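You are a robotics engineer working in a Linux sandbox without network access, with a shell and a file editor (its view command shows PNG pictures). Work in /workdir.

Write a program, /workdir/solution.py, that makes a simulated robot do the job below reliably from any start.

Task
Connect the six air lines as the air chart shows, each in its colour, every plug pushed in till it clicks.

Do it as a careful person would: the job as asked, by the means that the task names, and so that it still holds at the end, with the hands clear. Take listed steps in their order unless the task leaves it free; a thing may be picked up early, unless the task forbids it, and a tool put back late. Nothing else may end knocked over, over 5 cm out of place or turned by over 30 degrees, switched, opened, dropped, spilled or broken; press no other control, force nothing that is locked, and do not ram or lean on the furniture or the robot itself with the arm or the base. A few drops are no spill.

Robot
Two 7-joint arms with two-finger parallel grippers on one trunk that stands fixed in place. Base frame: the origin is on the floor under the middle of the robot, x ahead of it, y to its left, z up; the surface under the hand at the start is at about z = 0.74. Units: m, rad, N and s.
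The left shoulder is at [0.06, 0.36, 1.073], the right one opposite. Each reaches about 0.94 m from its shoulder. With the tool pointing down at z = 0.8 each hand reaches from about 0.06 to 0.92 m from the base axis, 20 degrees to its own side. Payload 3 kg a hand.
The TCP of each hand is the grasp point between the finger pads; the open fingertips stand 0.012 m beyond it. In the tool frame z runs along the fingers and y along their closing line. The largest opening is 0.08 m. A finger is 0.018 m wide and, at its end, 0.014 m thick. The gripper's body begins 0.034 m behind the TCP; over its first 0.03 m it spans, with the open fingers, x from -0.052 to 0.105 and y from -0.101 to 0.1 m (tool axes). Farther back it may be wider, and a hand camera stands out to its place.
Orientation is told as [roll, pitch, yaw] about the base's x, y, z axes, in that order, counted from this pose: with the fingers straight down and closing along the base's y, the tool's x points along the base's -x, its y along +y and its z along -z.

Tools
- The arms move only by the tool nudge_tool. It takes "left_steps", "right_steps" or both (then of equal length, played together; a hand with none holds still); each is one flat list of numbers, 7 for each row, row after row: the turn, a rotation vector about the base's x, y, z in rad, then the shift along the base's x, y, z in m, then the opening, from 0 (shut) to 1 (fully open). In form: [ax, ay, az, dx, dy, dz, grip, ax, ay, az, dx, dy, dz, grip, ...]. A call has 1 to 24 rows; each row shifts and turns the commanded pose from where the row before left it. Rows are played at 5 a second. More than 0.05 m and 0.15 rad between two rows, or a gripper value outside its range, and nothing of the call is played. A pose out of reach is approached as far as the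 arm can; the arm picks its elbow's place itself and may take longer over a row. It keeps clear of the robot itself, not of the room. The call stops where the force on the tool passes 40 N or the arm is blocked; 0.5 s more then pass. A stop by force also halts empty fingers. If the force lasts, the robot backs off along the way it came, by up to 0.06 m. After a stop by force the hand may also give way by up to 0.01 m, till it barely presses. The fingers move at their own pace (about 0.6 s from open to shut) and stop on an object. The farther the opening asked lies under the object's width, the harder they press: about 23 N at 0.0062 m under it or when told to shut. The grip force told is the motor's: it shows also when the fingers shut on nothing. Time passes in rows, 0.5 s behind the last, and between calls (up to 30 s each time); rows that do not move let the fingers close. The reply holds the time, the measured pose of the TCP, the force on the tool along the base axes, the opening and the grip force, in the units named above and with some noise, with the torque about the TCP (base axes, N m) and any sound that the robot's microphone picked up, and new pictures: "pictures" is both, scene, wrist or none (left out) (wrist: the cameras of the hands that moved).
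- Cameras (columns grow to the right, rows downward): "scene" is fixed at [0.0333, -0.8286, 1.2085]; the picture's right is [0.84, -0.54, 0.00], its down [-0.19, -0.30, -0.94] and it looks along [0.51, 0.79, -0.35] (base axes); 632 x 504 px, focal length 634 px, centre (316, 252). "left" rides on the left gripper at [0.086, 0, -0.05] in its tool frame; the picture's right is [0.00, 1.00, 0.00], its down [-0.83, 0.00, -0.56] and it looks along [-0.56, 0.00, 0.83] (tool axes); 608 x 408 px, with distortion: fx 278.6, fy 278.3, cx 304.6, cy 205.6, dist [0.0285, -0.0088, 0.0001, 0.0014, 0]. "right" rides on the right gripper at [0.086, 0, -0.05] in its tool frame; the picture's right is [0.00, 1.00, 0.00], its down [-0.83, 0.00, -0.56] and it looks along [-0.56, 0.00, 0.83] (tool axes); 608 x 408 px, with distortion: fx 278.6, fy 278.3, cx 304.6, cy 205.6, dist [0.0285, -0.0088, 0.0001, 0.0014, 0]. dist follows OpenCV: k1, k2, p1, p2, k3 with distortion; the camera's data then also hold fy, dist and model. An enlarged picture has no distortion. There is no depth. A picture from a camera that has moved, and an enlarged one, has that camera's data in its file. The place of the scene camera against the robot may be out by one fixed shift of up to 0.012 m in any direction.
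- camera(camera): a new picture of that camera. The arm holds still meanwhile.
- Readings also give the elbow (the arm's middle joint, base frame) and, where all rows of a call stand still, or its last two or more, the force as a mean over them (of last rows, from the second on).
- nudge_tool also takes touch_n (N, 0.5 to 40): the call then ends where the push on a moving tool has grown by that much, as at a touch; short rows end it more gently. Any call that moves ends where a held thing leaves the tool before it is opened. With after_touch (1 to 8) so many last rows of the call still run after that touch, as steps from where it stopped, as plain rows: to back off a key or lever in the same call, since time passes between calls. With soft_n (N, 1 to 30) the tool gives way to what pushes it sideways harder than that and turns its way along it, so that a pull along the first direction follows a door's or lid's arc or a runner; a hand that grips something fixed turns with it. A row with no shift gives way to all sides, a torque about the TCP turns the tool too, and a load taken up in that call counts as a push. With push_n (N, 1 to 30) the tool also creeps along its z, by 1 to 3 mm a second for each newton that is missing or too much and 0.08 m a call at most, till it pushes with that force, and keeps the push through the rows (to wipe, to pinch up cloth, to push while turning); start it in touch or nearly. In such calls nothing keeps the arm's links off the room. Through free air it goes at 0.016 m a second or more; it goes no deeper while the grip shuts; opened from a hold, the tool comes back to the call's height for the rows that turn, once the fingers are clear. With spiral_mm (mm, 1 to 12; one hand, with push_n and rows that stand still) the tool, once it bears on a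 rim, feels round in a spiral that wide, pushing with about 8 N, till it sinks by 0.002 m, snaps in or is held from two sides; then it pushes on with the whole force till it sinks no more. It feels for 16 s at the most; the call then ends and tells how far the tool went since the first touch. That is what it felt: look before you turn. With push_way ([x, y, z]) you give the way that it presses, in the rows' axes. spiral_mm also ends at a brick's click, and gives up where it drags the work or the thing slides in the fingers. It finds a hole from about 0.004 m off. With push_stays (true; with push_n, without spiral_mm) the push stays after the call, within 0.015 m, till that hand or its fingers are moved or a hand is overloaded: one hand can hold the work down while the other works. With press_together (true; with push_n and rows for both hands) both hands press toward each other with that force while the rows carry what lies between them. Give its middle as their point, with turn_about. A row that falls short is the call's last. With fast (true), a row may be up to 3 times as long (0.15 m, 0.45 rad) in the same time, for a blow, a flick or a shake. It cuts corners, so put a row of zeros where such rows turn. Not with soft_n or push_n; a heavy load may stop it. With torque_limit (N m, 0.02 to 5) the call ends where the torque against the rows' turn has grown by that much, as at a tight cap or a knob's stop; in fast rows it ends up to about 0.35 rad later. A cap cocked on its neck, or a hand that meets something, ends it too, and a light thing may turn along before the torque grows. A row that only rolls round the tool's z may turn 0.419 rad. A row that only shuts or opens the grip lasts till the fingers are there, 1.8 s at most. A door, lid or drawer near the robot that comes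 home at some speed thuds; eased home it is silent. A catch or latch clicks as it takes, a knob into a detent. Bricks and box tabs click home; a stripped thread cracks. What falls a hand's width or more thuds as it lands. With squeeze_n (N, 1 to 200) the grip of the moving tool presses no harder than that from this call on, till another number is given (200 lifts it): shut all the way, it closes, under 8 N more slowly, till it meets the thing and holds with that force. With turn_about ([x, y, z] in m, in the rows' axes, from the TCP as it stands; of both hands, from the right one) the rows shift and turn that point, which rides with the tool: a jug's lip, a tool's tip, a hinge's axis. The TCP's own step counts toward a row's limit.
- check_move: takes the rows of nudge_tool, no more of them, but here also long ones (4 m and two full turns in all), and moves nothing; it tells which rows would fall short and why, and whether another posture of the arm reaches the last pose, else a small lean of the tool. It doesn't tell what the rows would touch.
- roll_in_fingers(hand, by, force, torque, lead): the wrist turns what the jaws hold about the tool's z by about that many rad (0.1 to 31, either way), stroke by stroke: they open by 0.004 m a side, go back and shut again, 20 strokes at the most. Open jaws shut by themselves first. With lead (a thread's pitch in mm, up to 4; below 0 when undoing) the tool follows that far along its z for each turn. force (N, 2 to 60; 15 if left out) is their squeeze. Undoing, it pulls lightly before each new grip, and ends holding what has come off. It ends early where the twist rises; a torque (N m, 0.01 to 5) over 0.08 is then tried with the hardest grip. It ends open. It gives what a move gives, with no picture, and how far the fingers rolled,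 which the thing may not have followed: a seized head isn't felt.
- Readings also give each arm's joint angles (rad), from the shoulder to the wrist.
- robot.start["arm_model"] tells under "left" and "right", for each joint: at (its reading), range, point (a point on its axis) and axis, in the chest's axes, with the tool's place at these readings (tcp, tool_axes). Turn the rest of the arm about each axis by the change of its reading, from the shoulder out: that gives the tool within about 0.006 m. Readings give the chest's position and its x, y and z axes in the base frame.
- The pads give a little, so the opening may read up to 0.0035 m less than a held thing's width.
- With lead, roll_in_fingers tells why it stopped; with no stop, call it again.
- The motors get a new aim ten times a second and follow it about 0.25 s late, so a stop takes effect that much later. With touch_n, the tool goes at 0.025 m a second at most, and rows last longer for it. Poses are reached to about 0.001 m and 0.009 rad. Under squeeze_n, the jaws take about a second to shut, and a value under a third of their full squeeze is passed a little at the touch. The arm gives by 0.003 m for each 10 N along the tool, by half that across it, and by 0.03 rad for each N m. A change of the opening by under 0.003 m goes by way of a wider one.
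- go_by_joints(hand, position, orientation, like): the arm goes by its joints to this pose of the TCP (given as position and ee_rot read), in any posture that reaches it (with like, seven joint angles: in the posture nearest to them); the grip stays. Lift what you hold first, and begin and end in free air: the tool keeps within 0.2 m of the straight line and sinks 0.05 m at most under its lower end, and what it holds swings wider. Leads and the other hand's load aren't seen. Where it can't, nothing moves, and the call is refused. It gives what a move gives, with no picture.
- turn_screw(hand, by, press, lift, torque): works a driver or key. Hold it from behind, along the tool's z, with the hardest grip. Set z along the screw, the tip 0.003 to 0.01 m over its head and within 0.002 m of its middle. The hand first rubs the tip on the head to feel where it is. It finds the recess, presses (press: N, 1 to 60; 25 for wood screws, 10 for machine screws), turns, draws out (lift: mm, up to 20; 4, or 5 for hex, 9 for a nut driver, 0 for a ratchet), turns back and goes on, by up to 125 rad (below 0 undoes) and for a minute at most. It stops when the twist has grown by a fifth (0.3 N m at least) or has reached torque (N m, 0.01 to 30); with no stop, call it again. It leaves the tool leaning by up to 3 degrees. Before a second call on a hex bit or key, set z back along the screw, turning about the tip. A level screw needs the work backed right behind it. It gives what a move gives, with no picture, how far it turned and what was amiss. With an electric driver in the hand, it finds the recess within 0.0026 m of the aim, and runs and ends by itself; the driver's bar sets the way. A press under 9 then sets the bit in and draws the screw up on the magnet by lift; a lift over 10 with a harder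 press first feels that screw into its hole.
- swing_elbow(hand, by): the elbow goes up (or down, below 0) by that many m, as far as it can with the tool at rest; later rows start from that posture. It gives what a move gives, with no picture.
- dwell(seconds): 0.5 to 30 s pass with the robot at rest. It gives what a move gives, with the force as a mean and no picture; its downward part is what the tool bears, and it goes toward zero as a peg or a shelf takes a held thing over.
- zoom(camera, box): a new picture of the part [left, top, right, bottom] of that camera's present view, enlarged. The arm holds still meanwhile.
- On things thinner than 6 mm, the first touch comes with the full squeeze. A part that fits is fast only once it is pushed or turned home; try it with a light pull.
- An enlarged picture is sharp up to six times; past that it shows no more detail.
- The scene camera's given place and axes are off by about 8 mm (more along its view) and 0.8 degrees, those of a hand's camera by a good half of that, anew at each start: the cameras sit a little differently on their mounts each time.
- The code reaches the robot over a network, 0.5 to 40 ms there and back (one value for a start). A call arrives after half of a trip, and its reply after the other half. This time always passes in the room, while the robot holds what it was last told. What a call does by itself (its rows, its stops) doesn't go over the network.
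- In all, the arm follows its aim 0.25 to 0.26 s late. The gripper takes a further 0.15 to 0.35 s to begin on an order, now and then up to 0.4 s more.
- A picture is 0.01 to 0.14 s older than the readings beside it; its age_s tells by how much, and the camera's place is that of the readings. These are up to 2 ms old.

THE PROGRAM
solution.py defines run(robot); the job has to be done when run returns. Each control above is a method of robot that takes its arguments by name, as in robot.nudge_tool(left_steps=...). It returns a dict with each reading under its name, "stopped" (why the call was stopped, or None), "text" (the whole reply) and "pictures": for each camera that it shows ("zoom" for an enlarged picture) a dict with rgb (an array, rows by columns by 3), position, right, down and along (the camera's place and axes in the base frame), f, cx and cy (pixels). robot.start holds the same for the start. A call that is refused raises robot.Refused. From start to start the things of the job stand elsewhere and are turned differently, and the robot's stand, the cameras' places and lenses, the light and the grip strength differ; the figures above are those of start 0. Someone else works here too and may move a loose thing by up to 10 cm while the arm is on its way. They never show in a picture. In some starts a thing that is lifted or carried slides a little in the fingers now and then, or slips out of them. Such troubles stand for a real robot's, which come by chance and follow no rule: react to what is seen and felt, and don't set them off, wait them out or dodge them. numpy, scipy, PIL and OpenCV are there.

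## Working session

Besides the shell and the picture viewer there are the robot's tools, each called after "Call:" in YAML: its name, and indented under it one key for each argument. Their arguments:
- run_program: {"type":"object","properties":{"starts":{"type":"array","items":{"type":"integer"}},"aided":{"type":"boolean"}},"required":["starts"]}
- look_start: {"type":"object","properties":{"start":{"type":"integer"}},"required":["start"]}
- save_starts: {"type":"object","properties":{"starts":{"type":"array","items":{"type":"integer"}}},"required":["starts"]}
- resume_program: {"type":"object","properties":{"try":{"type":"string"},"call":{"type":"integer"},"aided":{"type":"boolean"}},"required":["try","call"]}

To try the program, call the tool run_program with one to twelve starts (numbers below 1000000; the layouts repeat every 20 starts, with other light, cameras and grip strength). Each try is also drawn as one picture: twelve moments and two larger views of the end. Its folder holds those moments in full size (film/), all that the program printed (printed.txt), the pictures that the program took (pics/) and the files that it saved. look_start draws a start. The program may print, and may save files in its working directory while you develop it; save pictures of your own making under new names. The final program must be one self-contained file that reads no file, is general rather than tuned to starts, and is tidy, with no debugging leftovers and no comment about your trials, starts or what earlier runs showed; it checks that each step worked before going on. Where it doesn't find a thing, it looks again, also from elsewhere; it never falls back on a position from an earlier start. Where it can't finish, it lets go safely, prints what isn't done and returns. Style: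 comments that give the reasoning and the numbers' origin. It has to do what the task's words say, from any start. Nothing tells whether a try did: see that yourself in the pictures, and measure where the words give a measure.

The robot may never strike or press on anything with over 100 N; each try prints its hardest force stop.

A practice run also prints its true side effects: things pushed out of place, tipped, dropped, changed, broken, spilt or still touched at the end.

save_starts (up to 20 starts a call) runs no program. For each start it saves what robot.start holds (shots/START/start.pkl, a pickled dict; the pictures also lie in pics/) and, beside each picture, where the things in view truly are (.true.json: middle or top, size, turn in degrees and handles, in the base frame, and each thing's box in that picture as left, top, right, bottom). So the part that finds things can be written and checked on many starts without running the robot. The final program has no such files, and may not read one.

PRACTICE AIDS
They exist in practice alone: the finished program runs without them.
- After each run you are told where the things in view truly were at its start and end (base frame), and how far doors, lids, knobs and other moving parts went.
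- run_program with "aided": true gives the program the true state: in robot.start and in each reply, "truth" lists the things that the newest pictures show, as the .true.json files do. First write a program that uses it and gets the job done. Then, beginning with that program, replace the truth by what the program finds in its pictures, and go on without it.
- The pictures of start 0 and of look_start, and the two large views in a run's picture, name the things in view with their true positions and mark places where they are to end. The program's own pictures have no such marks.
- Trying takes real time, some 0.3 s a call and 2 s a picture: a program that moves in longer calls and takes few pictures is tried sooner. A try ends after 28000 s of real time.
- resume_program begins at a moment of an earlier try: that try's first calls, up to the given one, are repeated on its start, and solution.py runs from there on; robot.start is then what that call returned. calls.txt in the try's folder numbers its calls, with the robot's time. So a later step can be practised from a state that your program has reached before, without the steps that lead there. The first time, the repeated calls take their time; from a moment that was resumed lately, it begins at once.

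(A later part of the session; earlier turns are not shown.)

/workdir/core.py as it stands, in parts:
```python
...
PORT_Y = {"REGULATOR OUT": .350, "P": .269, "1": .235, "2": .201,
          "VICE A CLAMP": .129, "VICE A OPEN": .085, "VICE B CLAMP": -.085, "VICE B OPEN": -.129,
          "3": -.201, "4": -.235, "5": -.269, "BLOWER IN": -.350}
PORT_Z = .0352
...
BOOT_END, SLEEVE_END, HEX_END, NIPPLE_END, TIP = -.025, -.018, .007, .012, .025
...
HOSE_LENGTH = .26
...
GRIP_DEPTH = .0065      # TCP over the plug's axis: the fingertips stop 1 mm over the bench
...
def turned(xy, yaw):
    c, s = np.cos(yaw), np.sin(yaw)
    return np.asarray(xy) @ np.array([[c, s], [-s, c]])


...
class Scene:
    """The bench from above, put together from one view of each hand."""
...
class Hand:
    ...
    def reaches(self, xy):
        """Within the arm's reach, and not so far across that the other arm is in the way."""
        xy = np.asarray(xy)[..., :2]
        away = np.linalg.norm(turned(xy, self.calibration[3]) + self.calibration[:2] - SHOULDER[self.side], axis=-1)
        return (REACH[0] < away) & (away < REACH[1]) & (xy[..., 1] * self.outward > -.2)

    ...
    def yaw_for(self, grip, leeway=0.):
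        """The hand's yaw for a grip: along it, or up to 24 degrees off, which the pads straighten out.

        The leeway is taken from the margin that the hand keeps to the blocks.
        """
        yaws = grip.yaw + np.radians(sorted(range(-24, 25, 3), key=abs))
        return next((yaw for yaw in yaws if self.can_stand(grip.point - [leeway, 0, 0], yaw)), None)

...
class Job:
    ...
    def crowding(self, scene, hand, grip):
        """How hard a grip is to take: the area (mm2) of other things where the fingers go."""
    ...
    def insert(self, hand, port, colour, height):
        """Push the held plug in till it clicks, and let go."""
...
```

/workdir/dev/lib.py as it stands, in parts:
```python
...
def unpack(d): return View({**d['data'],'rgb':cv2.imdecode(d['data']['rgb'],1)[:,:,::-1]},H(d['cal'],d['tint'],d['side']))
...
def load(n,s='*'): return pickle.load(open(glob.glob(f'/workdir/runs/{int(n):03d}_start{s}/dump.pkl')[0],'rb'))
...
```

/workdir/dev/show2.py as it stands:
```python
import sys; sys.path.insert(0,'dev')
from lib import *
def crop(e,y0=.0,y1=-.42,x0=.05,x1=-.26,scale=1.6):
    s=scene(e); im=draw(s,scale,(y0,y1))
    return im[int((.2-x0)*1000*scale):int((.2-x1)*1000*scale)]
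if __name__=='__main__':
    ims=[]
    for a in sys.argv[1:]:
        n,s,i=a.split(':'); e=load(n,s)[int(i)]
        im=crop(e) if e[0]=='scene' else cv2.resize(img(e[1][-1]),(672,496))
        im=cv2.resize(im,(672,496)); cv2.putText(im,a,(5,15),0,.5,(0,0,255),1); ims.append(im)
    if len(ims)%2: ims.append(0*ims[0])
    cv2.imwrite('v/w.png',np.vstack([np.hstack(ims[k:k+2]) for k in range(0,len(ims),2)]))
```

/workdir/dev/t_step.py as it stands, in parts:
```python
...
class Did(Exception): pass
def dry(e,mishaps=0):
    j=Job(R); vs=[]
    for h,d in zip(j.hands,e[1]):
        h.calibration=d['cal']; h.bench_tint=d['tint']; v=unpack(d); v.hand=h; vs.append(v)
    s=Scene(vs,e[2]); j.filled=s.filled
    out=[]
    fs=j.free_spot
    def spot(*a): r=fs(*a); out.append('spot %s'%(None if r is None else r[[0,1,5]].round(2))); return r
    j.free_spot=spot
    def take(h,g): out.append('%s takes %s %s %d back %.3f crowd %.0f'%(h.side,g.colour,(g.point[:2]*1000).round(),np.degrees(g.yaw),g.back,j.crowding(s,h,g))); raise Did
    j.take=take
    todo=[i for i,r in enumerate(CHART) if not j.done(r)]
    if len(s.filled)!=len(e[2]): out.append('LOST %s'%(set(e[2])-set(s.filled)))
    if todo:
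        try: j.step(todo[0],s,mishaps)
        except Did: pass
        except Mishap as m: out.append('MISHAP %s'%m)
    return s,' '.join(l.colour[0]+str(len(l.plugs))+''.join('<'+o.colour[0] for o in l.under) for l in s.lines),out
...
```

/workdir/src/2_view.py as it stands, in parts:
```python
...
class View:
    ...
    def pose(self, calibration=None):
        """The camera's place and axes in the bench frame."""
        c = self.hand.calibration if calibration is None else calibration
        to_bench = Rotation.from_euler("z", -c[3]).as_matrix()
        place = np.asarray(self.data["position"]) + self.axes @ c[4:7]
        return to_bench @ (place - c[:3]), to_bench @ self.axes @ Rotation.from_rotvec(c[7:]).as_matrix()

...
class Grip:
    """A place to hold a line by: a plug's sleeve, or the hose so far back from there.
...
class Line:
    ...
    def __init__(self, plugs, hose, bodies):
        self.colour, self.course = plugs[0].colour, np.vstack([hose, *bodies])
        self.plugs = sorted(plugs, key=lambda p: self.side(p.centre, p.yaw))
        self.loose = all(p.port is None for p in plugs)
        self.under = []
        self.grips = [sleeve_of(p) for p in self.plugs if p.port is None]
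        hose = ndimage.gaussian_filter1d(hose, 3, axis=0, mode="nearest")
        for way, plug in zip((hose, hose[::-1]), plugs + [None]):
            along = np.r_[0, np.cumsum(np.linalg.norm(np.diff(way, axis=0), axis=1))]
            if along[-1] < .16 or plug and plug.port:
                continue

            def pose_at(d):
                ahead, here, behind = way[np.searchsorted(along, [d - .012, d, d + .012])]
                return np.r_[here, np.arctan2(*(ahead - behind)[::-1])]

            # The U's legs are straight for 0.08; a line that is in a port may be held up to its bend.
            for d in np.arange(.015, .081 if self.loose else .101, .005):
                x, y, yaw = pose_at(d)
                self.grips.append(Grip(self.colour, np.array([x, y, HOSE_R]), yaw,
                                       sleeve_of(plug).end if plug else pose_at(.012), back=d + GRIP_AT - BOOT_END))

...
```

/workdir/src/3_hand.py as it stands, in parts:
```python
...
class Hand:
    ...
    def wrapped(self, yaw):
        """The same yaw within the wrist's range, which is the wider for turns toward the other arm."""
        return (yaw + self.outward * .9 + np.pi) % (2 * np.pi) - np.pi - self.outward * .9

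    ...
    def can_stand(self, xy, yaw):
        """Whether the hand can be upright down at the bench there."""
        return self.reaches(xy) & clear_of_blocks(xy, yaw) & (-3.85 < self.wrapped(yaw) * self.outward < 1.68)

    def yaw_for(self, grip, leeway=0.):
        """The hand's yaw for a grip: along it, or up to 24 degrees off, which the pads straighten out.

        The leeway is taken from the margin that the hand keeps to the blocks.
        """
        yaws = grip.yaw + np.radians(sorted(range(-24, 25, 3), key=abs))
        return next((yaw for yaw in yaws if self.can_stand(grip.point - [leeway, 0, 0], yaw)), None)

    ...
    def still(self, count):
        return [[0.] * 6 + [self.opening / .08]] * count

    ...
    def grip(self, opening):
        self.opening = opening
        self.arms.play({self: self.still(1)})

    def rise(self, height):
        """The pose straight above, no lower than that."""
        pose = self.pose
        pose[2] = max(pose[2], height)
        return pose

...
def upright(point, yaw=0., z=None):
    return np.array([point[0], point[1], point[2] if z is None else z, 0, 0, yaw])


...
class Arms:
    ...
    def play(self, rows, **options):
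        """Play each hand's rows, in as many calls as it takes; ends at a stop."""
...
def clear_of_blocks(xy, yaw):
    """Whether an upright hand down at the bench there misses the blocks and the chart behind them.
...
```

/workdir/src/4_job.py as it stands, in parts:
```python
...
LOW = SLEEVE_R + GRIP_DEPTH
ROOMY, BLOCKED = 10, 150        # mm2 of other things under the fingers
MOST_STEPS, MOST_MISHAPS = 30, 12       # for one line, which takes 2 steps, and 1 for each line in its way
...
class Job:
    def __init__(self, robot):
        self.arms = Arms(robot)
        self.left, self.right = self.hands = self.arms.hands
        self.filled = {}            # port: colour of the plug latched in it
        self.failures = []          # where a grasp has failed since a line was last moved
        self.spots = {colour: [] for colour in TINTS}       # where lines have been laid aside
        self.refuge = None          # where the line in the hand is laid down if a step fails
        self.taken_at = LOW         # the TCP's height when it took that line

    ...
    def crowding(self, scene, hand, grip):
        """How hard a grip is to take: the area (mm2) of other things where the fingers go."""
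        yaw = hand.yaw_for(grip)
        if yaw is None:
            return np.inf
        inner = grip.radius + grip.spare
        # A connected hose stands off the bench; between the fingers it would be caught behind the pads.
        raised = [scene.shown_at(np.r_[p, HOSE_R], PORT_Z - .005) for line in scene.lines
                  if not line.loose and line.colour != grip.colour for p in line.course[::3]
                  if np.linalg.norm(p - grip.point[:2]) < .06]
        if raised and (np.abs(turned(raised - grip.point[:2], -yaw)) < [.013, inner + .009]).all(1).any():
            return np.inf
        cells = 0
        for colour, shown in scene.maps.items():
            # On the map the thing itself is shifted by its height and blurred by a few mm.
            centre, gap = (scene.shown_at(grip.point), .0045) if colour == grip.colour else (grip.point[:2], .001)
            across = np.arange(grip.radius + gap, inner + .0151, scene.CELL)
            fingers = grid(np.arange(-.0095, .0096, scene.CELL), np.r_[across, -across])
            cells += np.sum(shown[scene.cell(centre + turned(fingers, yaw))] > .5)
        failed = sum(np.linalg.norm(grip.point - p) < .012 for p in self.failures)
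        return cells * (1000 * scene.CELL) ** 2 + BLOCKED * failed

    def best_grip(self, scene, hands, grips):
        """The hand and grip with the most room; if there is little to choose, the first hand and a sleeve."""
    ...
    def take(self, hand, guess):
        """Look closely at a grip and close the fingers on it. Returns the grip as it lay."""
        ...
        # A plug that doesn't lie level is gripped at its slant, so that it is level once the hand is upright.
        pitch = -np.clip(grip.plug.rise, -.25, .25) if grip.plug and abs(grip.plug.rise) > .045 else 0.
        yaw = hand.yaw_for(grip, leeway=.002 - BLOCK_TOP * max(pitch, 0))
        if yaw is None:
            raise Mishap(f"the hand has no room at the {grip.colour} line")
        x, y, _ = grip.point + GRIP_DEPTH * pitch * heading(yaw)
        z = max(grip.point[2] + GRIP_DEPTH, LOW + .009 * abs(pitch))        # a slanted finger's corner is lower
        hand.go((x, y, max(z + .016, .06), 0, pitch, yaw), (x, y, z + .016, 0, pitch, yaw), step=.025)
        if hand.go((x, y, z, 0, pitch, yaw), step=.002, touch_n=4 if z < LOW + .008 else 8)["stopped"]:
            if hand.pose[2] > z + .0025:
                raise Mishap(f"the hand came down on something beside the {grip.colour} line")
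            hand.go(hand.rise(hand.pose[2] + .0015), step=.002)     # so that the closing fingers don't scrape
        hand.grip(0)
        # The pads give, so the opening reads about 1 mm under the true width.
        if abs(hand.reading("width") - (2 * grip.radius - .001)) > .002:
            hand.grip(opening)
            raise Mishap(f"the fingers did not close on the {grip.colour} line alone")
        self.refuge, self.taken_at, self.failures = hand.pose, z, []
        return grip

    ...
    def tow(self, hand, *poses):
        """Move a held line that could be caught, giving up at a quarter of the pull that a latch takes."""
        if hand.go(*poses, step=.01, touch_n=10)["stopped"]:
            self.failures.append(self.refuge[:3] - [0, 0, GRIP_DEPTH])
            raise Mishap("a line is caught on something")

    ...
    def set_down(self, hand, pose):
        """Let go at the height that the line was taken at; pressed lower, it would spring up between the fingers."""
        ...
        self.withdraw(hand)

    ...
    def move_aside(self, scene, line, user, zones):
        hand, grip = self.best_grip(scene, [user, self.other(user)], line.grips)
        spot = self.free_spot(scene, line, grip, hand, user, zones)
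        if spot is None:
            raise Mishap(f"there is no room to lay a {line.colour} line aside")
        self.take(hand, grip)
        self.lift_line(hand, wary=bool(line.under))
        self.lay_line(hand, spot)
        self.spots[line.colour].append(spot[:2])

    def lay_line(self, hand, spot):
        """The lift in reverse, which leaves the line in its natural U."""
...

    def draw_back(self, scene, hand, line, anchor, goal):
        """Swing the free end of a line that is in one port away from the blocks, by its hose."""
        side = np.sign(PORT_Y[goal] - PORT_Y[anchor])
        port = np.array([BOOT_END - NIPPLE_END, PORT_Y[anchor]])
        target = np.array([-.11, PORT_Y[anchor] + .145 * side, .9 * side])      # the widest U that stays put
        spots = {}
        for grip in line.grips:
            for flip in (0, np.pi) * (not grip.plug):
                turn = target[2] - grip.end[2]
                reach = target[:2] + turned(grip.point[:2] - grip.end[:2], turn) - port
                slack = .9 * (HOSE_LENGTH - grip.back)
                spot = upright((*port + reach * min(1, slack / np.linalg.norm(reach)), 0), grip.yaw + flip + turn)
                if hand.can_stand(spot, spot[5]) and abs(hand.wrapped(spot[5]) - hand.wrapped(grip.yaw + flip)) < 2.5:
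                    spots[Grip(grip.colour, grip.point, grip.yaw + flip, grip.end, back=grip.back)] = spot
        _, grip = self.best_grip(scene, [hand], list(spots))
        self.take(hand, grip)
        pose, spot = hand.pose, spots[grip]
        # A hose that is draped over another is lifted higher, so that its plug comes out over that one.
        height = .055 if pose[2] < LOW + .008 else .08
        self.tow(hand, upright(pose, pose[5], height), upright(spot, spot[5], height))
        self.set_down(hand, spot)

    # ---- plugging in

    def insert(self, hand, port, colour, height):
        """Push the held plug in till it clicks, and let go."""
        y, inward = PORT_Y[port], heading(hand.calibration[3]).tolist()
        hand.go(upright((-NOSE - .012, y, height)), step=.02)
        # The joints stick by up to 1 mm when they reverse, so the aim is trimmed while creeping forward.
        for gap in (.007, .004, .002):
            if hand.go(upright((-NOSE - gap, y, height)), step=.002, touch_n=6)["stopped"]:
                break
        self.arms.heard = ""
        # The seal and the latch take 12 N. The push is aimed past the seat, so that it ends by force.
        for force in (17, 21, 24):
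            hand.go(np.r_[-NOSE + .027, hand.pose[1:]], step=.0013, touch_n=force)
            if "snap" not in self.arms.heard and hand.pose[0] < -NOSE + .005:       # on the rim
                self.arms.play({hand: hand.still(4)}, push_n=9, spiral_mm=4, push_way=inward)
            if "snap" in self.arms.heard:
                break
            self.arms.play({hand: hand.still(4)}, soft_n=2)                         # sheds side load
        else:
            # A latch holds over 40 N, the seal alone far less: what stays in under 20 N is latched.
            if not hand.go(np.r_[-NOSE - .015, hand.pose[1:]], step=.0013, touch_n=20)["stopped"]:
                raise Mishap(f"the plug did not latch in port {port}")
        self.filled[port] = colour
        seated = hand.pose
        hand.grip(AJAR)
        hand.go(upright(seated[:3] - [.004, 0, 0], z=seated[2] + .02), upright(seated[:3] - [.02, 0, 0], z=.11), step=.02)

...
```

View /workdir/v/w.png

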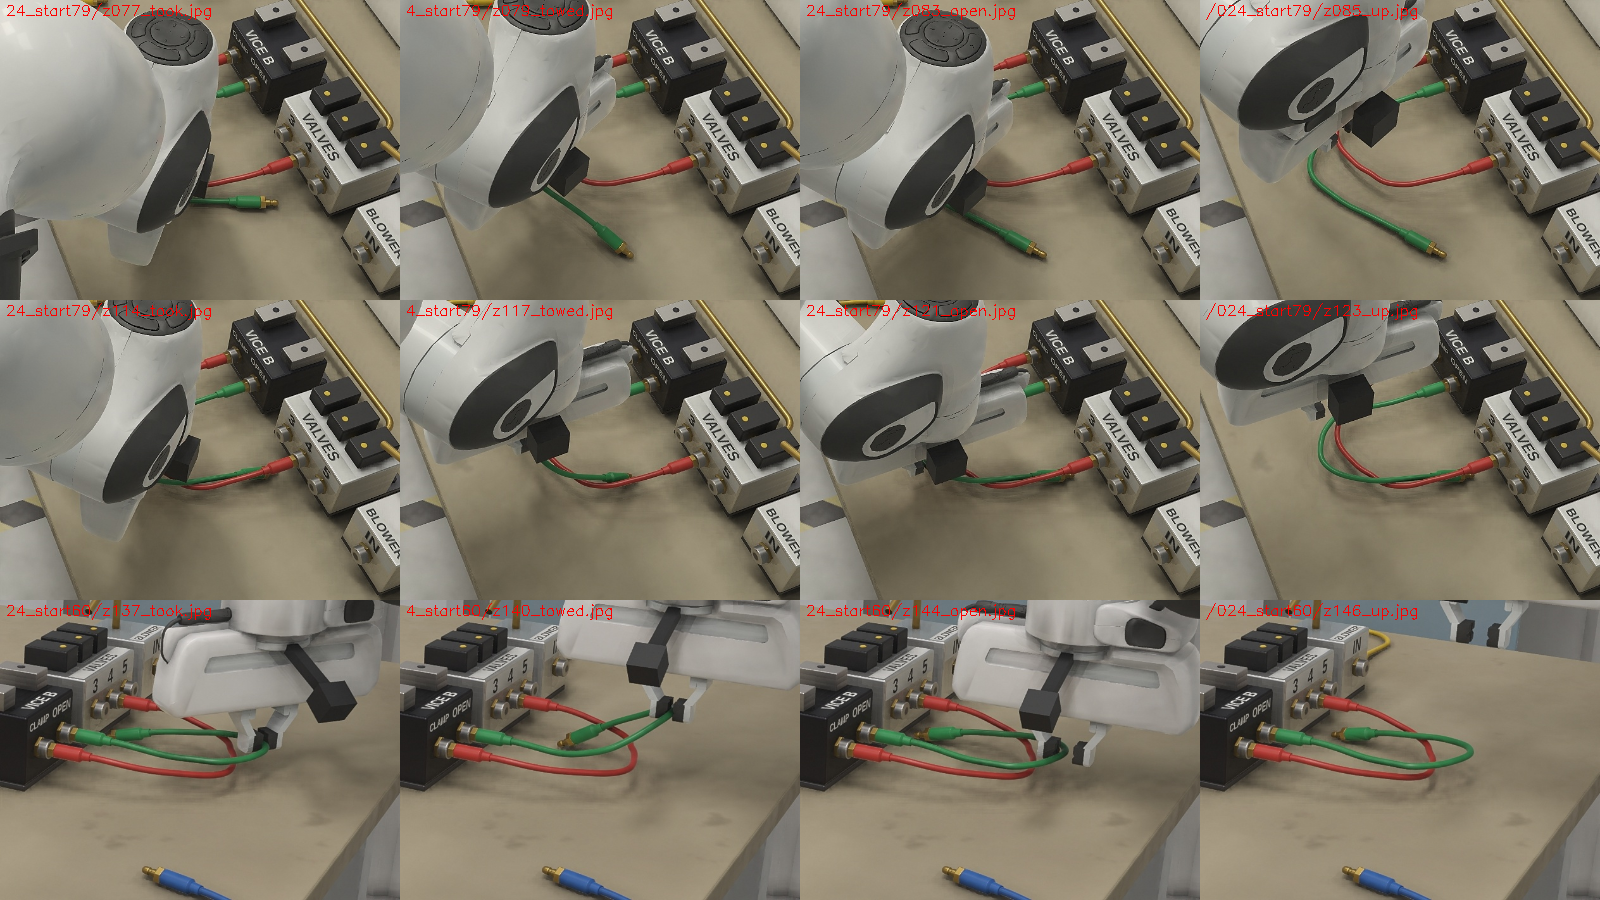

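```bash
cd /workdir; cut -c1-230 runs/024_start66/log.txt | grep -v "^       " | sed 's/ r([^|]*|//; s/| b(.*//' | grep -B8 -A3 "no room" ; cut -c1-200 runs/024_start79/log.txt | grep -B4 -A6 "passed its"; python - <<'P'
import sys; sys.path.insert(0,'dev')
from t_step import *
import core
D=load(24,66); e=D[16]
j=Job(R); vs=[]
for h,d in zip(j.hands,e[1]):
    h.calibration=d['cal']; h.bench_tint=d['tint']; v=unpack(d); v.hand=h; vs.append(v)
s=Scene(vs,e[2]); line=[l for l in s.lines if l.colour=='green' and not l.loose][0]
h=j.right
for g in line.grips:
    print(round(g.back,3),g.point[:2],round(g.yaw,2),h.reaches(g.point),h.yaw_for(g),j.crowding(s,h,g))
P
python dev/show2.py 24:66:16 24:62:19
```

```text
   call 43 ['heard: snap', 'stopped in row 17 (right hand): touch; '] {'touch_n': 17} F [-1.2, -0.9, 0.9] w 0.0122 [-21.1 -84.8  41.6   0.   14.   -0.8]
LOOK call 47 t 144.0 dump 8 shown 12 in 1 r*(-56,-204,-24) | g(-146,-307,28)(-103,-386,28) | g(-81,234,-5)(-88,144,-4)<b 
  located ('r', [-55.9, -204.5, 6.0], -24, 0, 0.001) dump 9 []
  took call 53 right [ -62.4 -200.5   14.5    0.     0.  -421.8] w 0.0119  dump 9
  insert call 54 right [ -56.  -234.4   79.4   -3.    -2.     2.2] w 0.0119  dump 9
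   call 59 ['heard: snap', 'stopped in row 19 (right hand): touch; '] {'touch_n': 17} F [-0.5, 0.9, 0.6] w 0.0119 [ -19.  -234.8   44.1    5.     5.    -0.8]
LOOK call 63 t 180.0 dump 10 shown 12 in 2 g(-146,-307,28)(-102,-386,28) | g(-82,234,-4)(-89,144,-4)<b 
  located ('g', [-146.5, -308.2, 6.6], 29, 0, 0.005) dump 11 []
MISHAP call 66 the hand has no room at the green line 
LOOK call 73 t 202.9 dump 12 shown 12 in 2 g(-146,-307,28)(-103,-386,28) | g(-82,234,-4)(-89,144,-4)<b 
  located ('g', [-101.7, -386.4, 5.0], 29, 2, 0.003) dump 13 []
  took call 79 right [-109.5 -390.5   14.8   -7.     0.   510.2] w 0.0118  dump 13
  insert call 23 right [-60.3 -85.7  49.5   2.    2.   -1.6] w 0.0123  dump 4
   call 28 ['heard: snap', 'stopped in row 18 (right hand): touch; '] {'touch_n': 17} F [-0.8, 1.1, -0.4] w 0.0123 [-20.7 -84.7  42.7  -3.    2.   -0.6]
LOOK call 32 t 106.5 dump 5 shown 12 in 1 r*(-57,-207,-25) | r(55,528,-6)(46,438,-6) | g(-149,-303,-4)(-156,-393,-4) | g(-131,283,32)(-94,234,49) | b(-94,200,-19)(-136,104,-25)<g | y(-111,82,-21)(-139
  located ('r', [-57.4, -206.4, 5.8], -25, 0, 0.001) dump 6 []
   call 38 ['stopped in row 1 (right hand): the force on the tool passed its limit at 40 N (the readings are from after the stop); '] {} F [-0.2, -0.3, 1.6] w 0.0132 [ -64.7 -202.7   13.2    2.    -2.
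  took call 38 right [ -64.7 -202.7   13.2    2.    -2.  -440.6] w 0.0132  dump 6
  insert call 39 right [ -55.  -235.5   79.1    0.     5.    -3.6] w 0.0117  dump 6
   call 44 ['stopped in row 8 (right hand): touch; '] {'touch_n': 17} F [-1.1, -0.7, 1.1] w 0.0117 [ -33.8 -233.4   43.1    4.    -3.    -0.6]
   call 45 ['the right went: [0.0087, -0.0008, 0.0024]', 'stopped in row 4 (right hand): sank; '] {'push_n': 9} F [-0.7, 0.2, 0.6] w 0.0117 [ -24.8 -234.5   45.6    0.     9.    -1.6]
   call 46 [] {'soft_n': 2} F [0.9, -0.6, -1.1] w 0.0117 [ -24.8 -234.5   45.6    0.     9.    -1.6]
   call 47 ['heard: snap', 'stopped in row 10 (right hand): touch; '] {'touch_n': 21} F [-0.6, 0.1, 0.3] w 0.0117 [ -19.9 -234.4   46.    -2.    18.    -3.6]
0.0 [-0.0708 -0.2471] -0.52 True -0.5195120679997047 inf
0.031 [-0.0985 -0.2318] -0.52 True -0.5243551767228793 inf
0.036 [-0.103 -0.229] -0.54 True -0.5368704409155558 inf
0.041 [-0.1075 -0.2262] -0.55 True -0.5453019826489972 inf
0.046 [-0.112  -0.2235] -0.54 True -0.5420413871781381 inf
0.051 [-0.1165 -0.2208] -0.53 True -0.530303078559334 inf
0.056 [-0.121  -0.2182] -0.52 True -0.523774092239332 inf
0.061 [-0.1255 -0.2157] -0.53 True -0.5295293013946467 inf
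0.066 [-0.13   -0.2132] -0.54 True -0.5420674326623723 inf
0.071 [-0.133  -0.2114] -0.58 True -0.5768972681062096 inf
0.076 [-0.1375 -0.2084] -0.62 True -0.6207987974745257 29.25
0.081 [-0.142  -0.2049] -0.68 True -0.6805332730452794 9.0
0.086 [-0.145  -0.2023] -0.72 True -0.7239560371336196 4.5
0.091 [-0.1495 -0.198 ] -0.76 True -0.7590666106612777 0.0
0.096 [-0.1525 -0.195 ] -0.78 True -0.779207026340398 0.0
0.101 [-0.157  -0.1905] -0.8 True -0.7987409232133119 0.0
0.106 [-0.1599 -0.1875] -0.84 True -0.8432057458110273 0.0
0.111 [-0.1627 -0.1845] -0.94 False None inf
0.116 [-0.1662 -0.18  ] -1.11 False None inf
```

View /workdir/v/w.png

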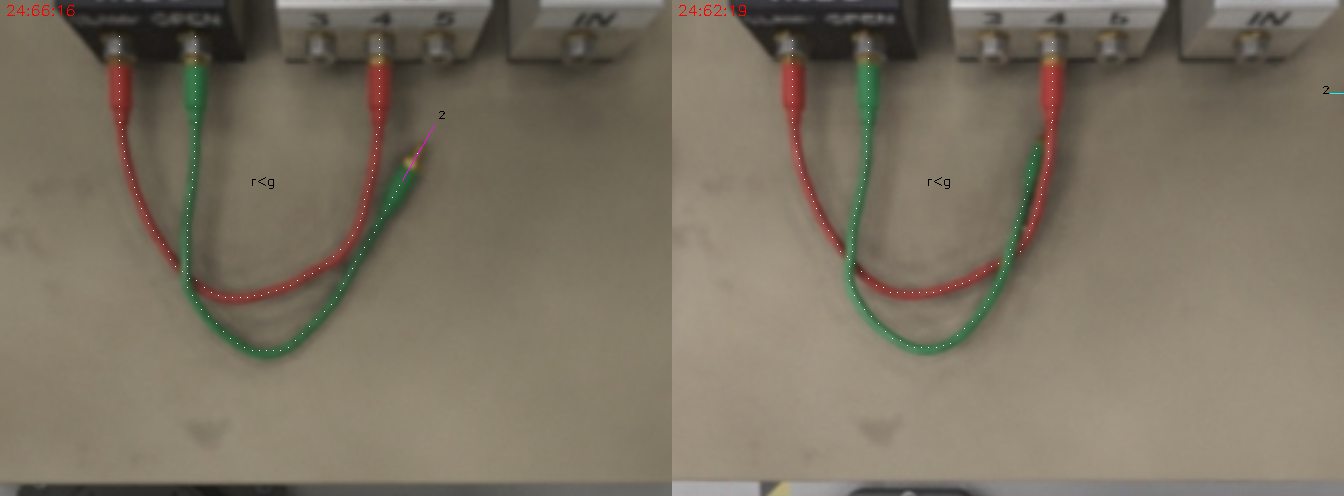

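```bash
cd /workdir; python - <<'P'
def sub(f,a,b):
    s=open(f).read(); assert s.count(a)==1,(f,a,s.count(a)); open(f,'w').write(s.replace(a,b))
s=open('src/4_job.py').read()
i=s.index('    def draw_back('); j=s.index('    # ---- plugging in')
s=s[:i]+'''    def draw_back(self, scene, hand, line, anchor, goal):
        """Swing the free end of a line that is in one port away from the blocks, by its hose."""
        side = np.sign(PORT_Y[goal] - PORT_Y[anchor])
        boot = np.array([BOOT_END - NIPPLE_END, PORT_Y[anchor]])
        target = np.array([-.11, PORT_Y[anchor] + .145 * side, .9 * side])      # the widest U that stays put

        def slack(grip):
            return .9 * (HOSE_LENGTH - grip.back)

        def tethered(pose, radius, z):
            """That pose, drawn in to within the radius of the plug that is in its port."""
            away = pose[:2] - boot
            return upright((*boot + away * min(1, radius / np.linalg.norm(away)), z), pose[5])

        spots = {}
        # A line that runs under another is taken far back, so that it is drawn out and not wound round it.
        for grip in line.grips[len(line.grips) // 2 if line.under else 0:]:
            turn = target[2] - grip.end[2]
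            wanted = target[:2] + turned(grip.point[:2] - grip.end[:2], turn)
            for yaw in (grip.yaw, grip.yaw + np.pi) * (not grip.plug):
                options = [tethered(upright(wanted + [ahead, 0], yaw + turn, 0), slack(grip), 0)
                           for ahead in np.arange(0, .04, .005)]        # close to the robot, it has to lie farther out
                spot = next((s for s in options if hand.can_stand(s, s[5])), None)
                if spot is not None and abs(hand.wrapped(spot[5]) - hand.wrapped(yaw)) < 2.5:
                    spots[Grip(grip.colour, grip.point, yaw, grip.end, back=grip.back)] = spot
        _, grip = self.best_grip(scene, [hand], list(spots))
        self.take(hand, grip)
        ends = hand.pose, spots[grip]
        if self.taken_at > RAISED:
            # Draped over another hose, it is lifted till its plug, which droops by 0.05, clears that one.
            height = min(.115, PORT_Z + .6 * slack(grip))
            self.tow(hand, hand.rise(.065), *(tethered(pose, .85 * slack(grip), height) for pose in ends))
        else:
            self.tow(hand, *(upright(pose, pose[5], .055) for pose in ends))
        self.set_down(hand, spots[grip])

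'''+s[j:]
open('src/4_job.py','w').write(s)
sub('src/4_job.py','''ROOMY, BLOCKED''','''RAISED = LOW + .008         # a grip above this is on something that doesn't lie on the bench
ROOMY, BLOCKED''')
sub('src/4_job.py','touch_n=4 if z < LOW + .008 else 8','touch_n=8 if z > RAISED else 4')
sub('src/2_view.py','.081 if self.loose else .101','.081 if self.loose else .131')
sub('src/4_job.py','''        self.refuge, self.taken_at, self.failures = hand.pose, z, []
''','''        self.refuge, self.taken_at = hand.pose, z
''')
sub('src/4_job.py','''            self.failures.append(self.refuge[:3] - [0, 0, GRIP_DEPTH])
''','')
sub('src/4_job.py','''        self.spots[line.colour].append(spot[:2])
''','''        self.spots[line.colour].append(spot[:2])
        self.failures.clear()
''')
sub('src/4_job.py','''        self.filled[port] = colour
''','''        self.filled[port] = colour
        self.failures.clear()
''')
sub('src/4_job.py','# where a grasp has failed since a line was last moved','# grips taken in vain since a plug last went in or a line was laid aside')
s=open('src/4_job.py').read().replace('self.failures = []          #','self.tried = []             #').replace('self.failures','self.tried').replace('failed = sum','tried = sum').replace('BLOCKED * failed','BLOCKED * tried'); open('src/4_job.py','w').write(s)
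sub('src/4_job.py','''        if yaw is None:
            return np.inf
''','''        if yaw is None or not hand.reaches(grip.point):
            return np.inf
''')
sub('src/4_job.py','''        hand.grip(0)
        # The pads give, so the opening reads about 1 mm under the true width.
        if abs(''','''        # The pads give, so the opening reads about 1 mm under the true width.
        if hand.grip(0)["stopped"] or abs(''')
sub('src/3_hand.py','''        self.arms.play({self: self.still(1)})''','''        return self.arms.play({self: self.still(1)})''')
sub('src/3_hand.py','''        return self.reaches(xy) & clear_of_blocks(xy, yaw) & (-3.85 < self.wrapped(yaw) * self.outward < 1.68)
''','''        return self.reaches(xy) & self.fits(xy, yaw)

    def fits(self, xy, yaw):
        """Clear of the blocks and within the wrist's range."""
        return clear_of_blocks(xy, yaw) & (-3.85 < self.wrapped(yaw) * self.outward < 1.68)
''')
sub('src/3_hand.py','if self.can_stand(grip.point - [leeway, 0, 0], yaw)','if self.fits(grip.point - [leeway, 0, 0], yaw)')
P
./build.sh "only=[3,4], second={'3':2}, u=2, snaps=True"; python dev/t_step.py 24 66 16 17; python dev/t_step.py 24 62 17 19 20;  python dev/t_step.py 23 62 21 23; python dev/t_step.py 24 60 17 19; python dev/t_step.py 24 79 9 13 15 17
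```

```text
16 r2 r2<g g2 g2<b b2 y2 ['spot [-0.06  0.41  0.  ]', 'left takes red [-60. 320.] -18 back 0.000 crowd 0']
17 r2 r2<g g2 g2<b b2 y2 ['spot [-0.05  0.5   0.  ]', 'left takes red [-32. 406.] -18 back 0.000 crowd 0']
17 r2 r2<g g2 g2 b2 y2 ['spot [-0.02  0.51  0.  ]', 'left takes red [-20. 464.] -12 back 0.000 crowd 0']
19 r2 r2<g g2 g1 b2 y2 ['spot [-0.02  0.51  0.  ]', 'left takes red [-20. 465.] -13 back 0.000 crowd 0']
20 r2 r2<g g2 g1 b2 y2 ['spot [-0.02  0.51  0.  ]', 'left takes red [-20. 465.] -12 back 0.000 crowd 0']
21 r2 r2<g g2 g2 b2 y2 ['spot [-0.05  0.5   0.  ]', 'left takes red [-21. 464.] -12 back 0.000 crowd 0']
23 r2 r2<g g2 g2<r b2 y2 ['spot [-0.02  0.51  0.  ]', 'left takes red [-21. 464.] -12 back 0.000 crowd 0']
17 r2 r2<g g2 g2 b2 y2 ['spot [-0.12  0.45 -1.57]', 'left takes green [-64. 292.] 5 back 0.000 crowd 0']
19 r2 r2<g g2 g1 b2 y2 ['spot [-0.12  0.45 -1.57]', 'left takes green [-64. 293.] 5 back 0.000 crowd 0']
9 r2 r2<g g2 g2 b2<g y2 ['spot [-0.12  0.45 -1.57]', 'left takes green [-139.  278.] 32 back 0.000 crowd 0']
13 r2 r2<g g2 g2 b2<g y2 ['spot [-0.12  0.45 -1.57]', 'left takes green [-140.  278.] 31 back 0.000 crowd 0']
15 r2 r2<g g2 g2 b2<g y2 ['spot [-0.12  0.45 -1.57]', 'left takes green [-140.  278.] 32 back 0.000 crowd 0']
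17 r2 r2<g g2 g1 b2<g y2 ['spot [-0.12  0.45 -1.57]', 'left takes green [-139.  278.] 33 back 0.000 crowd 0']
```

```bash
cd /workdir; sed -i "s/todo=\[i for i,r in enumerate(CHART) if not j.done(r)\]/todo=[i for i,r in enumerate(CHART) if not j.done(r) and i>=int(os.environ.get('FROM',0))]/; s/^import core/import core,os/; s/if todo:/if todo:/" dev/t_step.py; sed -i 's/def dry(e,mishaps=0)/def dry(e,mishaps=2)/' dev/t_step.py; export FROM=3; python dev/t_step.py 24 66 16 17; python dev/t_step.py 24 62 17 19 20;  python dev/t_step.py 23 62 21 23; python dev/t_step.py 24 60 17 19; python dev/t_step.py 24 79 9 13 15 17; python dev/t_step.py 23 66 14 18; python dev/t_step.py 23 79 13 17
```

```text
16 r2 r2<g g2 g2<b b2 y2 ['right takes green [-149. -198.] -43 back 0.091 crowd 0']
17 r2 r2<g g2 g2<b b2 y2 ['right takes green [-142. -205.] -39 back 0.081 crowd 0']
17 r2 r2<g g2 g2 b2 y2 ['right takes green [-155. -184.] -47 back 0.116 crowd 0']
19 r2 r2<g g2 g1 b2 y2 ['right takes green [-154. -184.] -44 back 0.136 crowd 0']
20 r2 r2<g g2 g1 b2 y2 ['right takes green [-155. -178.] -45 back 0.131 crowd 0']
21 r2 r2<g g2 g2 b2 y2 ['right takes green [ -64. -199.] -6 back 0.031 crowd 0']
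23 r2 r2<g g2 g2<r b2 y2 ['right takes green [-156. -168.] 111 back 0.141 crowd 18']
17 r2 r2<g g2 g2 b2 y2 ['right takes green [-152. -186.] 113 back 0.131 crowd 0']
19 r2 r2<g g2 g1 b2 y2 ['right takes green [-152. -187.] -45 back 0.146 crowd 0']
9 r2 r2<g g2 g2 b2<g y2 ['right takes green [-142. -204.] -38 back 0.091 crowd 0']
13 r2 r2<g g2 g2 b2<g y2 ['right takes green [-155. -184.] 125 back 0.121 crowd 0']
15 r2 r2<g g2 g2 b2<g y2 ['right takes green [-155. -183.] -49 back 0.116 crowd 0']
17 r2 r2<g g2 g1 b2<g y2 ['right takes green [-157. -177.] -48 back 0.146 crowd 0']
14 r2 r2<g g2<b g2 b2 y2 ['right takes green [ -53. -210.] 8 back 0.031 crowd 22']
18 r2 r2<g g2<b g2 b2 y2 ['right takes green [ -55. -205.] 5 back 0.031 crowd 38']
13 r2 r2<g g2 g2 b2<g y2 ['right takes green [-147. -183.] 106 back 0.136 crowd 79']
17 r2 r2<g g2 g1 b2<g y2 ['right takes green [-155. -181.] -44 back 0.136 crowd 0']
```

Call:
run_program:
  starts: [66,62,79,60]

```text
start 66: the program ran to its end; ended at 908 s after 315 calls; force stops 0; side effects: none; picture: runs/025_start66/film.png
truly, at the start (base frame, m): blue air line middle [0.279, 0.044, 0.746]; blue air plug middle [0.371, 0.062, 0.747], turned -105.0 degrees; blue air plug middle [0.365, 0.011, 0.747], turned -84.0 degrees; red air line middle [0.381, 0.288, 0.744]; red air plug middle [0.48, 0.302, 0.747], turned -109.0 degrees; red air plug middle [0.452, 0.217, 0.747], turned -109.0 degrees; green air line middle [0.329, 0.095, 0.744]; green air plug middle [0.421, 0.134, 0.747], turned -94.0 degrees; green air plug middle [0.415, 0.044, 0.747], turned -94.0 degrees; red air line middle [0.319, -0.342, 0.744]; red air plug middle [0.373, -0.258, 0.747], turned -59.0 degrees; red air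 plug middle [0.419, -0.335, 0.747], turned -59.0 degrees; green air line middle [0.301, -0.49, 0.744]; green air plug middle [0.357, -0.407, 0.747], turned -61.0 degrees; green air plug middle [0.4, -0.486, 0.747], turned -61.0 degrees; yellow air line middle [0.406, -0.069, 0.744]
truly, at the end (base frame, m): blue air line middle [0.279, 0.044, 0.746]; blue air plug middle [0.371, 0.062, 0.747], turned -105.0 degrees; blue air plug middle [0.365, 0.011, 0.747], turned -84.0 degrees; red air line middle [0.381, 0.288, 0.744]; red air plug middle [0.48, 0.302, 0.747], turned -109.0 degrees; red air plug middle [0.452, 0.217, 0.747], turned -109.0 degrees; green air line middle [0.329, 0.095, 0.744]; green air plug middle [0.421, 0.134, 0.747], turned -94.0 degrees; green air plug middle [0.415, 0.044, 0.747], turned -94.0 degrees; red air line middle [0.408, -0.261, 0.765]; red air plug middle [0.492, -0.186, 0.776], turned -89.0 degrees; red air plug middle [0.492, -0.335, 0.775], turned -91.0 degrees; green air line middle [0.398, -0.268, 0.775]; green air plug middle [0.492, -0.228, 0.776], turned -92.0 degrees; green air plug middle [0.475, -0.323, 0.75], turned -97.0 degrees; yellow air line middle [0.362, -0.077, 0.744]
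Trying again: injected.
Trying again: the free plug of the green line was not found.
Trying again: the fingers did not close on the green line alone.
Trying again: the free plug of the green line was not found.
Trying again: the free plug of the green line was not found.
Trying again: the fingers did not close on the green line alone.
Trying again: the free plug of the green line was not found.
Trying again: the free plug of the green line was not found.
Not done: the green line from 3 to VICE B OPEN.

start 62: the program ran to its end; ended at 776 s after 261 calls; force stops 0; side effects: none; picture: runs/025_start62/film.png
truly, at the start (base frame, m): blue air line middle [0.513, 0.108, 0.744]; blue air plug middle [0.599, 0.16, 0.747], turned -86.0 degrees; blue air plug middle [0.606, 0.07, 0.747], turned -86.0 degrees; red air line middle [0.545, 0.487, 0.744]; red air plug middle [0.641, 0.513, 0.747], turned -102.0 degrees; red air plug middle [0.623, 0.425, 0.747], turned -101.0 degrees; green air line middle [0.43, 0.385, 0.744]; green air plug middle [0.53, 0.398, 0.747], turned -110.0 degrees; green air plug middle [0.499, 0.313, 0.747], turned -110.0 degrees; red air line middle [0.403, -0.057, 0.743]; red air plug middle [0.499, -0.028, 0.748], turned -100.0 degrees; red air plug middle [0.483, -0.118, 0.747], turned -101.0 degrees; green air line middle [0.509, -0.224, 0.744]; green air plug middle [0.59, -0.165, 0.747], turned -81.0 degrees; green air plug middle [0.604, -0.254, 0.747], turned -81.0 degrees; yellow air line middle [0.513, -0.04, 0.744]
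truly, at the end (base frame, m): blue air line middle [0.513, 0.108, 0.744]; blue air plug middle [0.599, 0.16, 0.747], turned -86.0 degrees; blue air plug middle [0.606, 0.07, 0.747], turned -86.0 degrees; red air line middle [0.545, 0.487, 0.744]; red air plug middle [0.641, 0.513, 0.747], turned -102.0 degrees; red air plug middle [0.623, 0.425, 0.747], turned -101.0 degrees; green air line middle [0.43, 0.385, 0.744]; green air plug middle [0.53, 0.398, 0.747], turned -110.0 degrees; green air plug middle [0.499, 0.313, 0.747], turned -110.0 degrees; red air line middle [0.558, -0.112, 0.766]; red air plug middle [0.642, -0.035, 0.776], turned -89.0 degrees; red air plug middle [0.642, -0.185, 0.776], turned -90.0 degrees; green air line middle [0.547, -0.115, 0.773]; green air plug middle [0.642, -0.079, 0.776], turned -91.0 degrees; green air plug middle [0.623, -0.18, 0.75], turned -102.0 degrees; yellow air line middle [0.686, -0.488, 0.744]
Trying again: injected.
Trying again: the free plug of the green line was not found.
Trying again: a line shows no place where it can be gripped.
Trying again: the free plug of the green line was not found.
Trying again: the free plug of the green line was not found.
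Trying again: a line shows no place where it can be gripped.
Trying again: the free plug of the green line was not found.
Trying again: the free plug of the green line was not found.
Trying again: a line shows no place where it can be gripped.
Trying again: the free plug of the green line was not found.
Not done: the green line from 3 to VICE B OPEN.

start 79: the program ran to its end; ended at 830 s after 289 calls; force stops 0; side effects: none; picture: runs/025_start79/film.png
truly, at the start (base frame, m): blue air line middle [0.504, 0.185, 0.744]; blue air plug middle [0.607, 0.199, 0.747], turned -108.0 degrees; blue air plug middle [0.565, 0.104, 0.747], turned -115.0 degrees; red air line middle [0.664, 0.492, 0.744]; red air plug middle [0.758, 0.528, 0.747], turned -96.0 degrees; red air plug middle [0.749, 0.438, 0.747], turned -96.0 degrees; green air line middle [0.521, 0.201, 0.753]; green air plug middle [0.571, 0.283, 0.747], turned -57.0 degrees; green air plug middle [0.608, 0.234, 0.748], turned -42.0 degrees; red air line middle [0.542, -0.137, 0.744]; red air plug middle [0.622, -0.077, 0.747], turned -80.0 degrees; red air plug middle [0.638, -0.166, 0.747], turned -80.0 degrees; green air line middle [0.461, -0.342, 0.744]; green air plug middle [0.554, -0.304, 0.747], turned -95.0 degrees; green air plug middle [0.547, -0.393, 0.747], turned -95.0 degrees; yellow air line middle [0.495, 0.066, 0.744]
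truly, at the end (base frame, m): blue air line middle [0.504, 0.185, 0.744]; blue air plug middle [0.607, 0.199, 0.747], turned -108.0 degrees; blue air plug middle [0.565, 0.104, 0.747], turned -115.0 degrees; red air line middle [0.664, 0.492, 0.744]; red air plug middle [0.758, 0.528, 0.747], turned -96.0 degrees; red air plug middle [0.749, 0.438, 0.747], turned -96.0 degrees; green air line middle [0.521, 0.201, 0.753]; green air plug middle [0.571, 0.283, 0.747], turned -57.0 degrees; green air plug middle [0.608, 0.234, 0.748], turned -42.0 degrees; red air line middle [0.609, -0.161, 0.764]; red air plug middle [0.692, -0.085, 0.776], turned -89.0 degrees; red air plug middle [0.692, -0.235, 0.776], turned -91.0 degrees; green air line middle [0.584, -0.159, 0.775]; green air plug middle [0.692, -0.128, 0.776], turned -92.0 degrees; green air plug middle [0.643, -0.222, 0.751], turned -100.0 degrees; yellow air line middle [0.495, 0.066, 0.744]
Trying again: injected.
Trying again: the free plug of the green line was not found.
Trying again: a line shows no place where it can be gripped.
Trying again: the free plug of the green line was not found.
Trying again: the free plug of the green line was not found.
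Trying again: injected.
Trying again: the free plug of the green line was not found.
Trying again: the free plug of the green line was not found.
Not done: the green line from 3 to VICE B OPEN.

start 60: the program ran to its end; ended at 800 s after 283 calls; force stops 0; side effects: none; picture: runs/025_start60/film.png
truly, at the start (base frame, m): blue air line middle [0.315, 0.012, 0.744]; blue air plug middle [0.413, 0.034, 0.747], turned -104.0 degrees; blue air plug middle [0.391, -0.054, 0.747], turned -104.0 degrees; red air line middle [0.518, 0.391, 0.744]; red air plug middle [0.617, 0.407, 0.747], turned -108.0 degrees; red air plug middle [0.59, 0.321, 0.747], turned -107.0 degrees; green air line middle [0.415, 0.139, 0.744]; green air plug middle [0.499, 0.194, 0.747], turned -84.0 degrees; green air plug middle [0.508, 0.104, 0.747], turned -84.0 degrees; red air line middle [0.342, -0.308, 0.746]; red air plug middle [0.434, -0.272, 0.747], turned -94.0 degrees; red air plug middle [0.427, -0.353, 0.747], turned -90.0 degrees; green air line middle [0.408, -0.326, 0.744]; green air plug middle [0.509, -0.327, 0.747], turned -118.0 degrees; green air plug middle [0.466, -0.407, 0.747], turned -117.0 degrees; yellow air line middle [0.345, -0.184, 0.744]
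truly, at the end (base frame, m): blue air line middle [0.315, 0.012, 0.744]; blue air plug middle [0.413, 0.034, 0.747], turned -104.0 degrees; blue air plug middle [0.391, -0.054, 0.747], turned -104.0 degrees; red air line middle [0.518, 0.391, 0.744]; red air plug middle [0.617, 0.407, 0.747], turned -108.0 degrees; red air plug middle [0.59, 0.321, 0.747], turned -107.0 degrees; green air line middle [0.415, 0.139, 0.744]; green air plug middle [0.499, 0.194, 0.747], turned -84.0 degrees; green air plug middle [0.508, 0.104, 0.747], turned -84.0 degrees; red air line middle [0.458, -0.262, 0.766]; red air plug middle [0.542, -0.185, 0.776], turned -89.0 degrees; red air plug middle [0.542, -0.335, 0.776], turned -90.0 degrees; green air line middle [0.446, -0.264, 0.772]; green air plug middle [0.542, -0.229, 0.776], turned -91.0 degrees; green air plug middle [0.522, -0.328, 0.75], turned -100.0 degrees; yellow air line middle [0.656, -0.637, 0.744]
Trying again: injected.
Trying again: the free plug of the green line was not found.
Trying again: a line shows no place where it can be gripped.
Trying again: the free plug of the green line was not found.
Trying again: the free plug of the green line was not found.
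Trying again: a line shows no place where it can be gripped.
Trying again: the free plug of the green line was not found.
Trying again: the free plug of the green line was not found.
Trying again: a line shows no place where it can be gripped.
Trying again: the free plug of the green line was not found.
Not done: the green line from 3 to VICE B OPEN.
```

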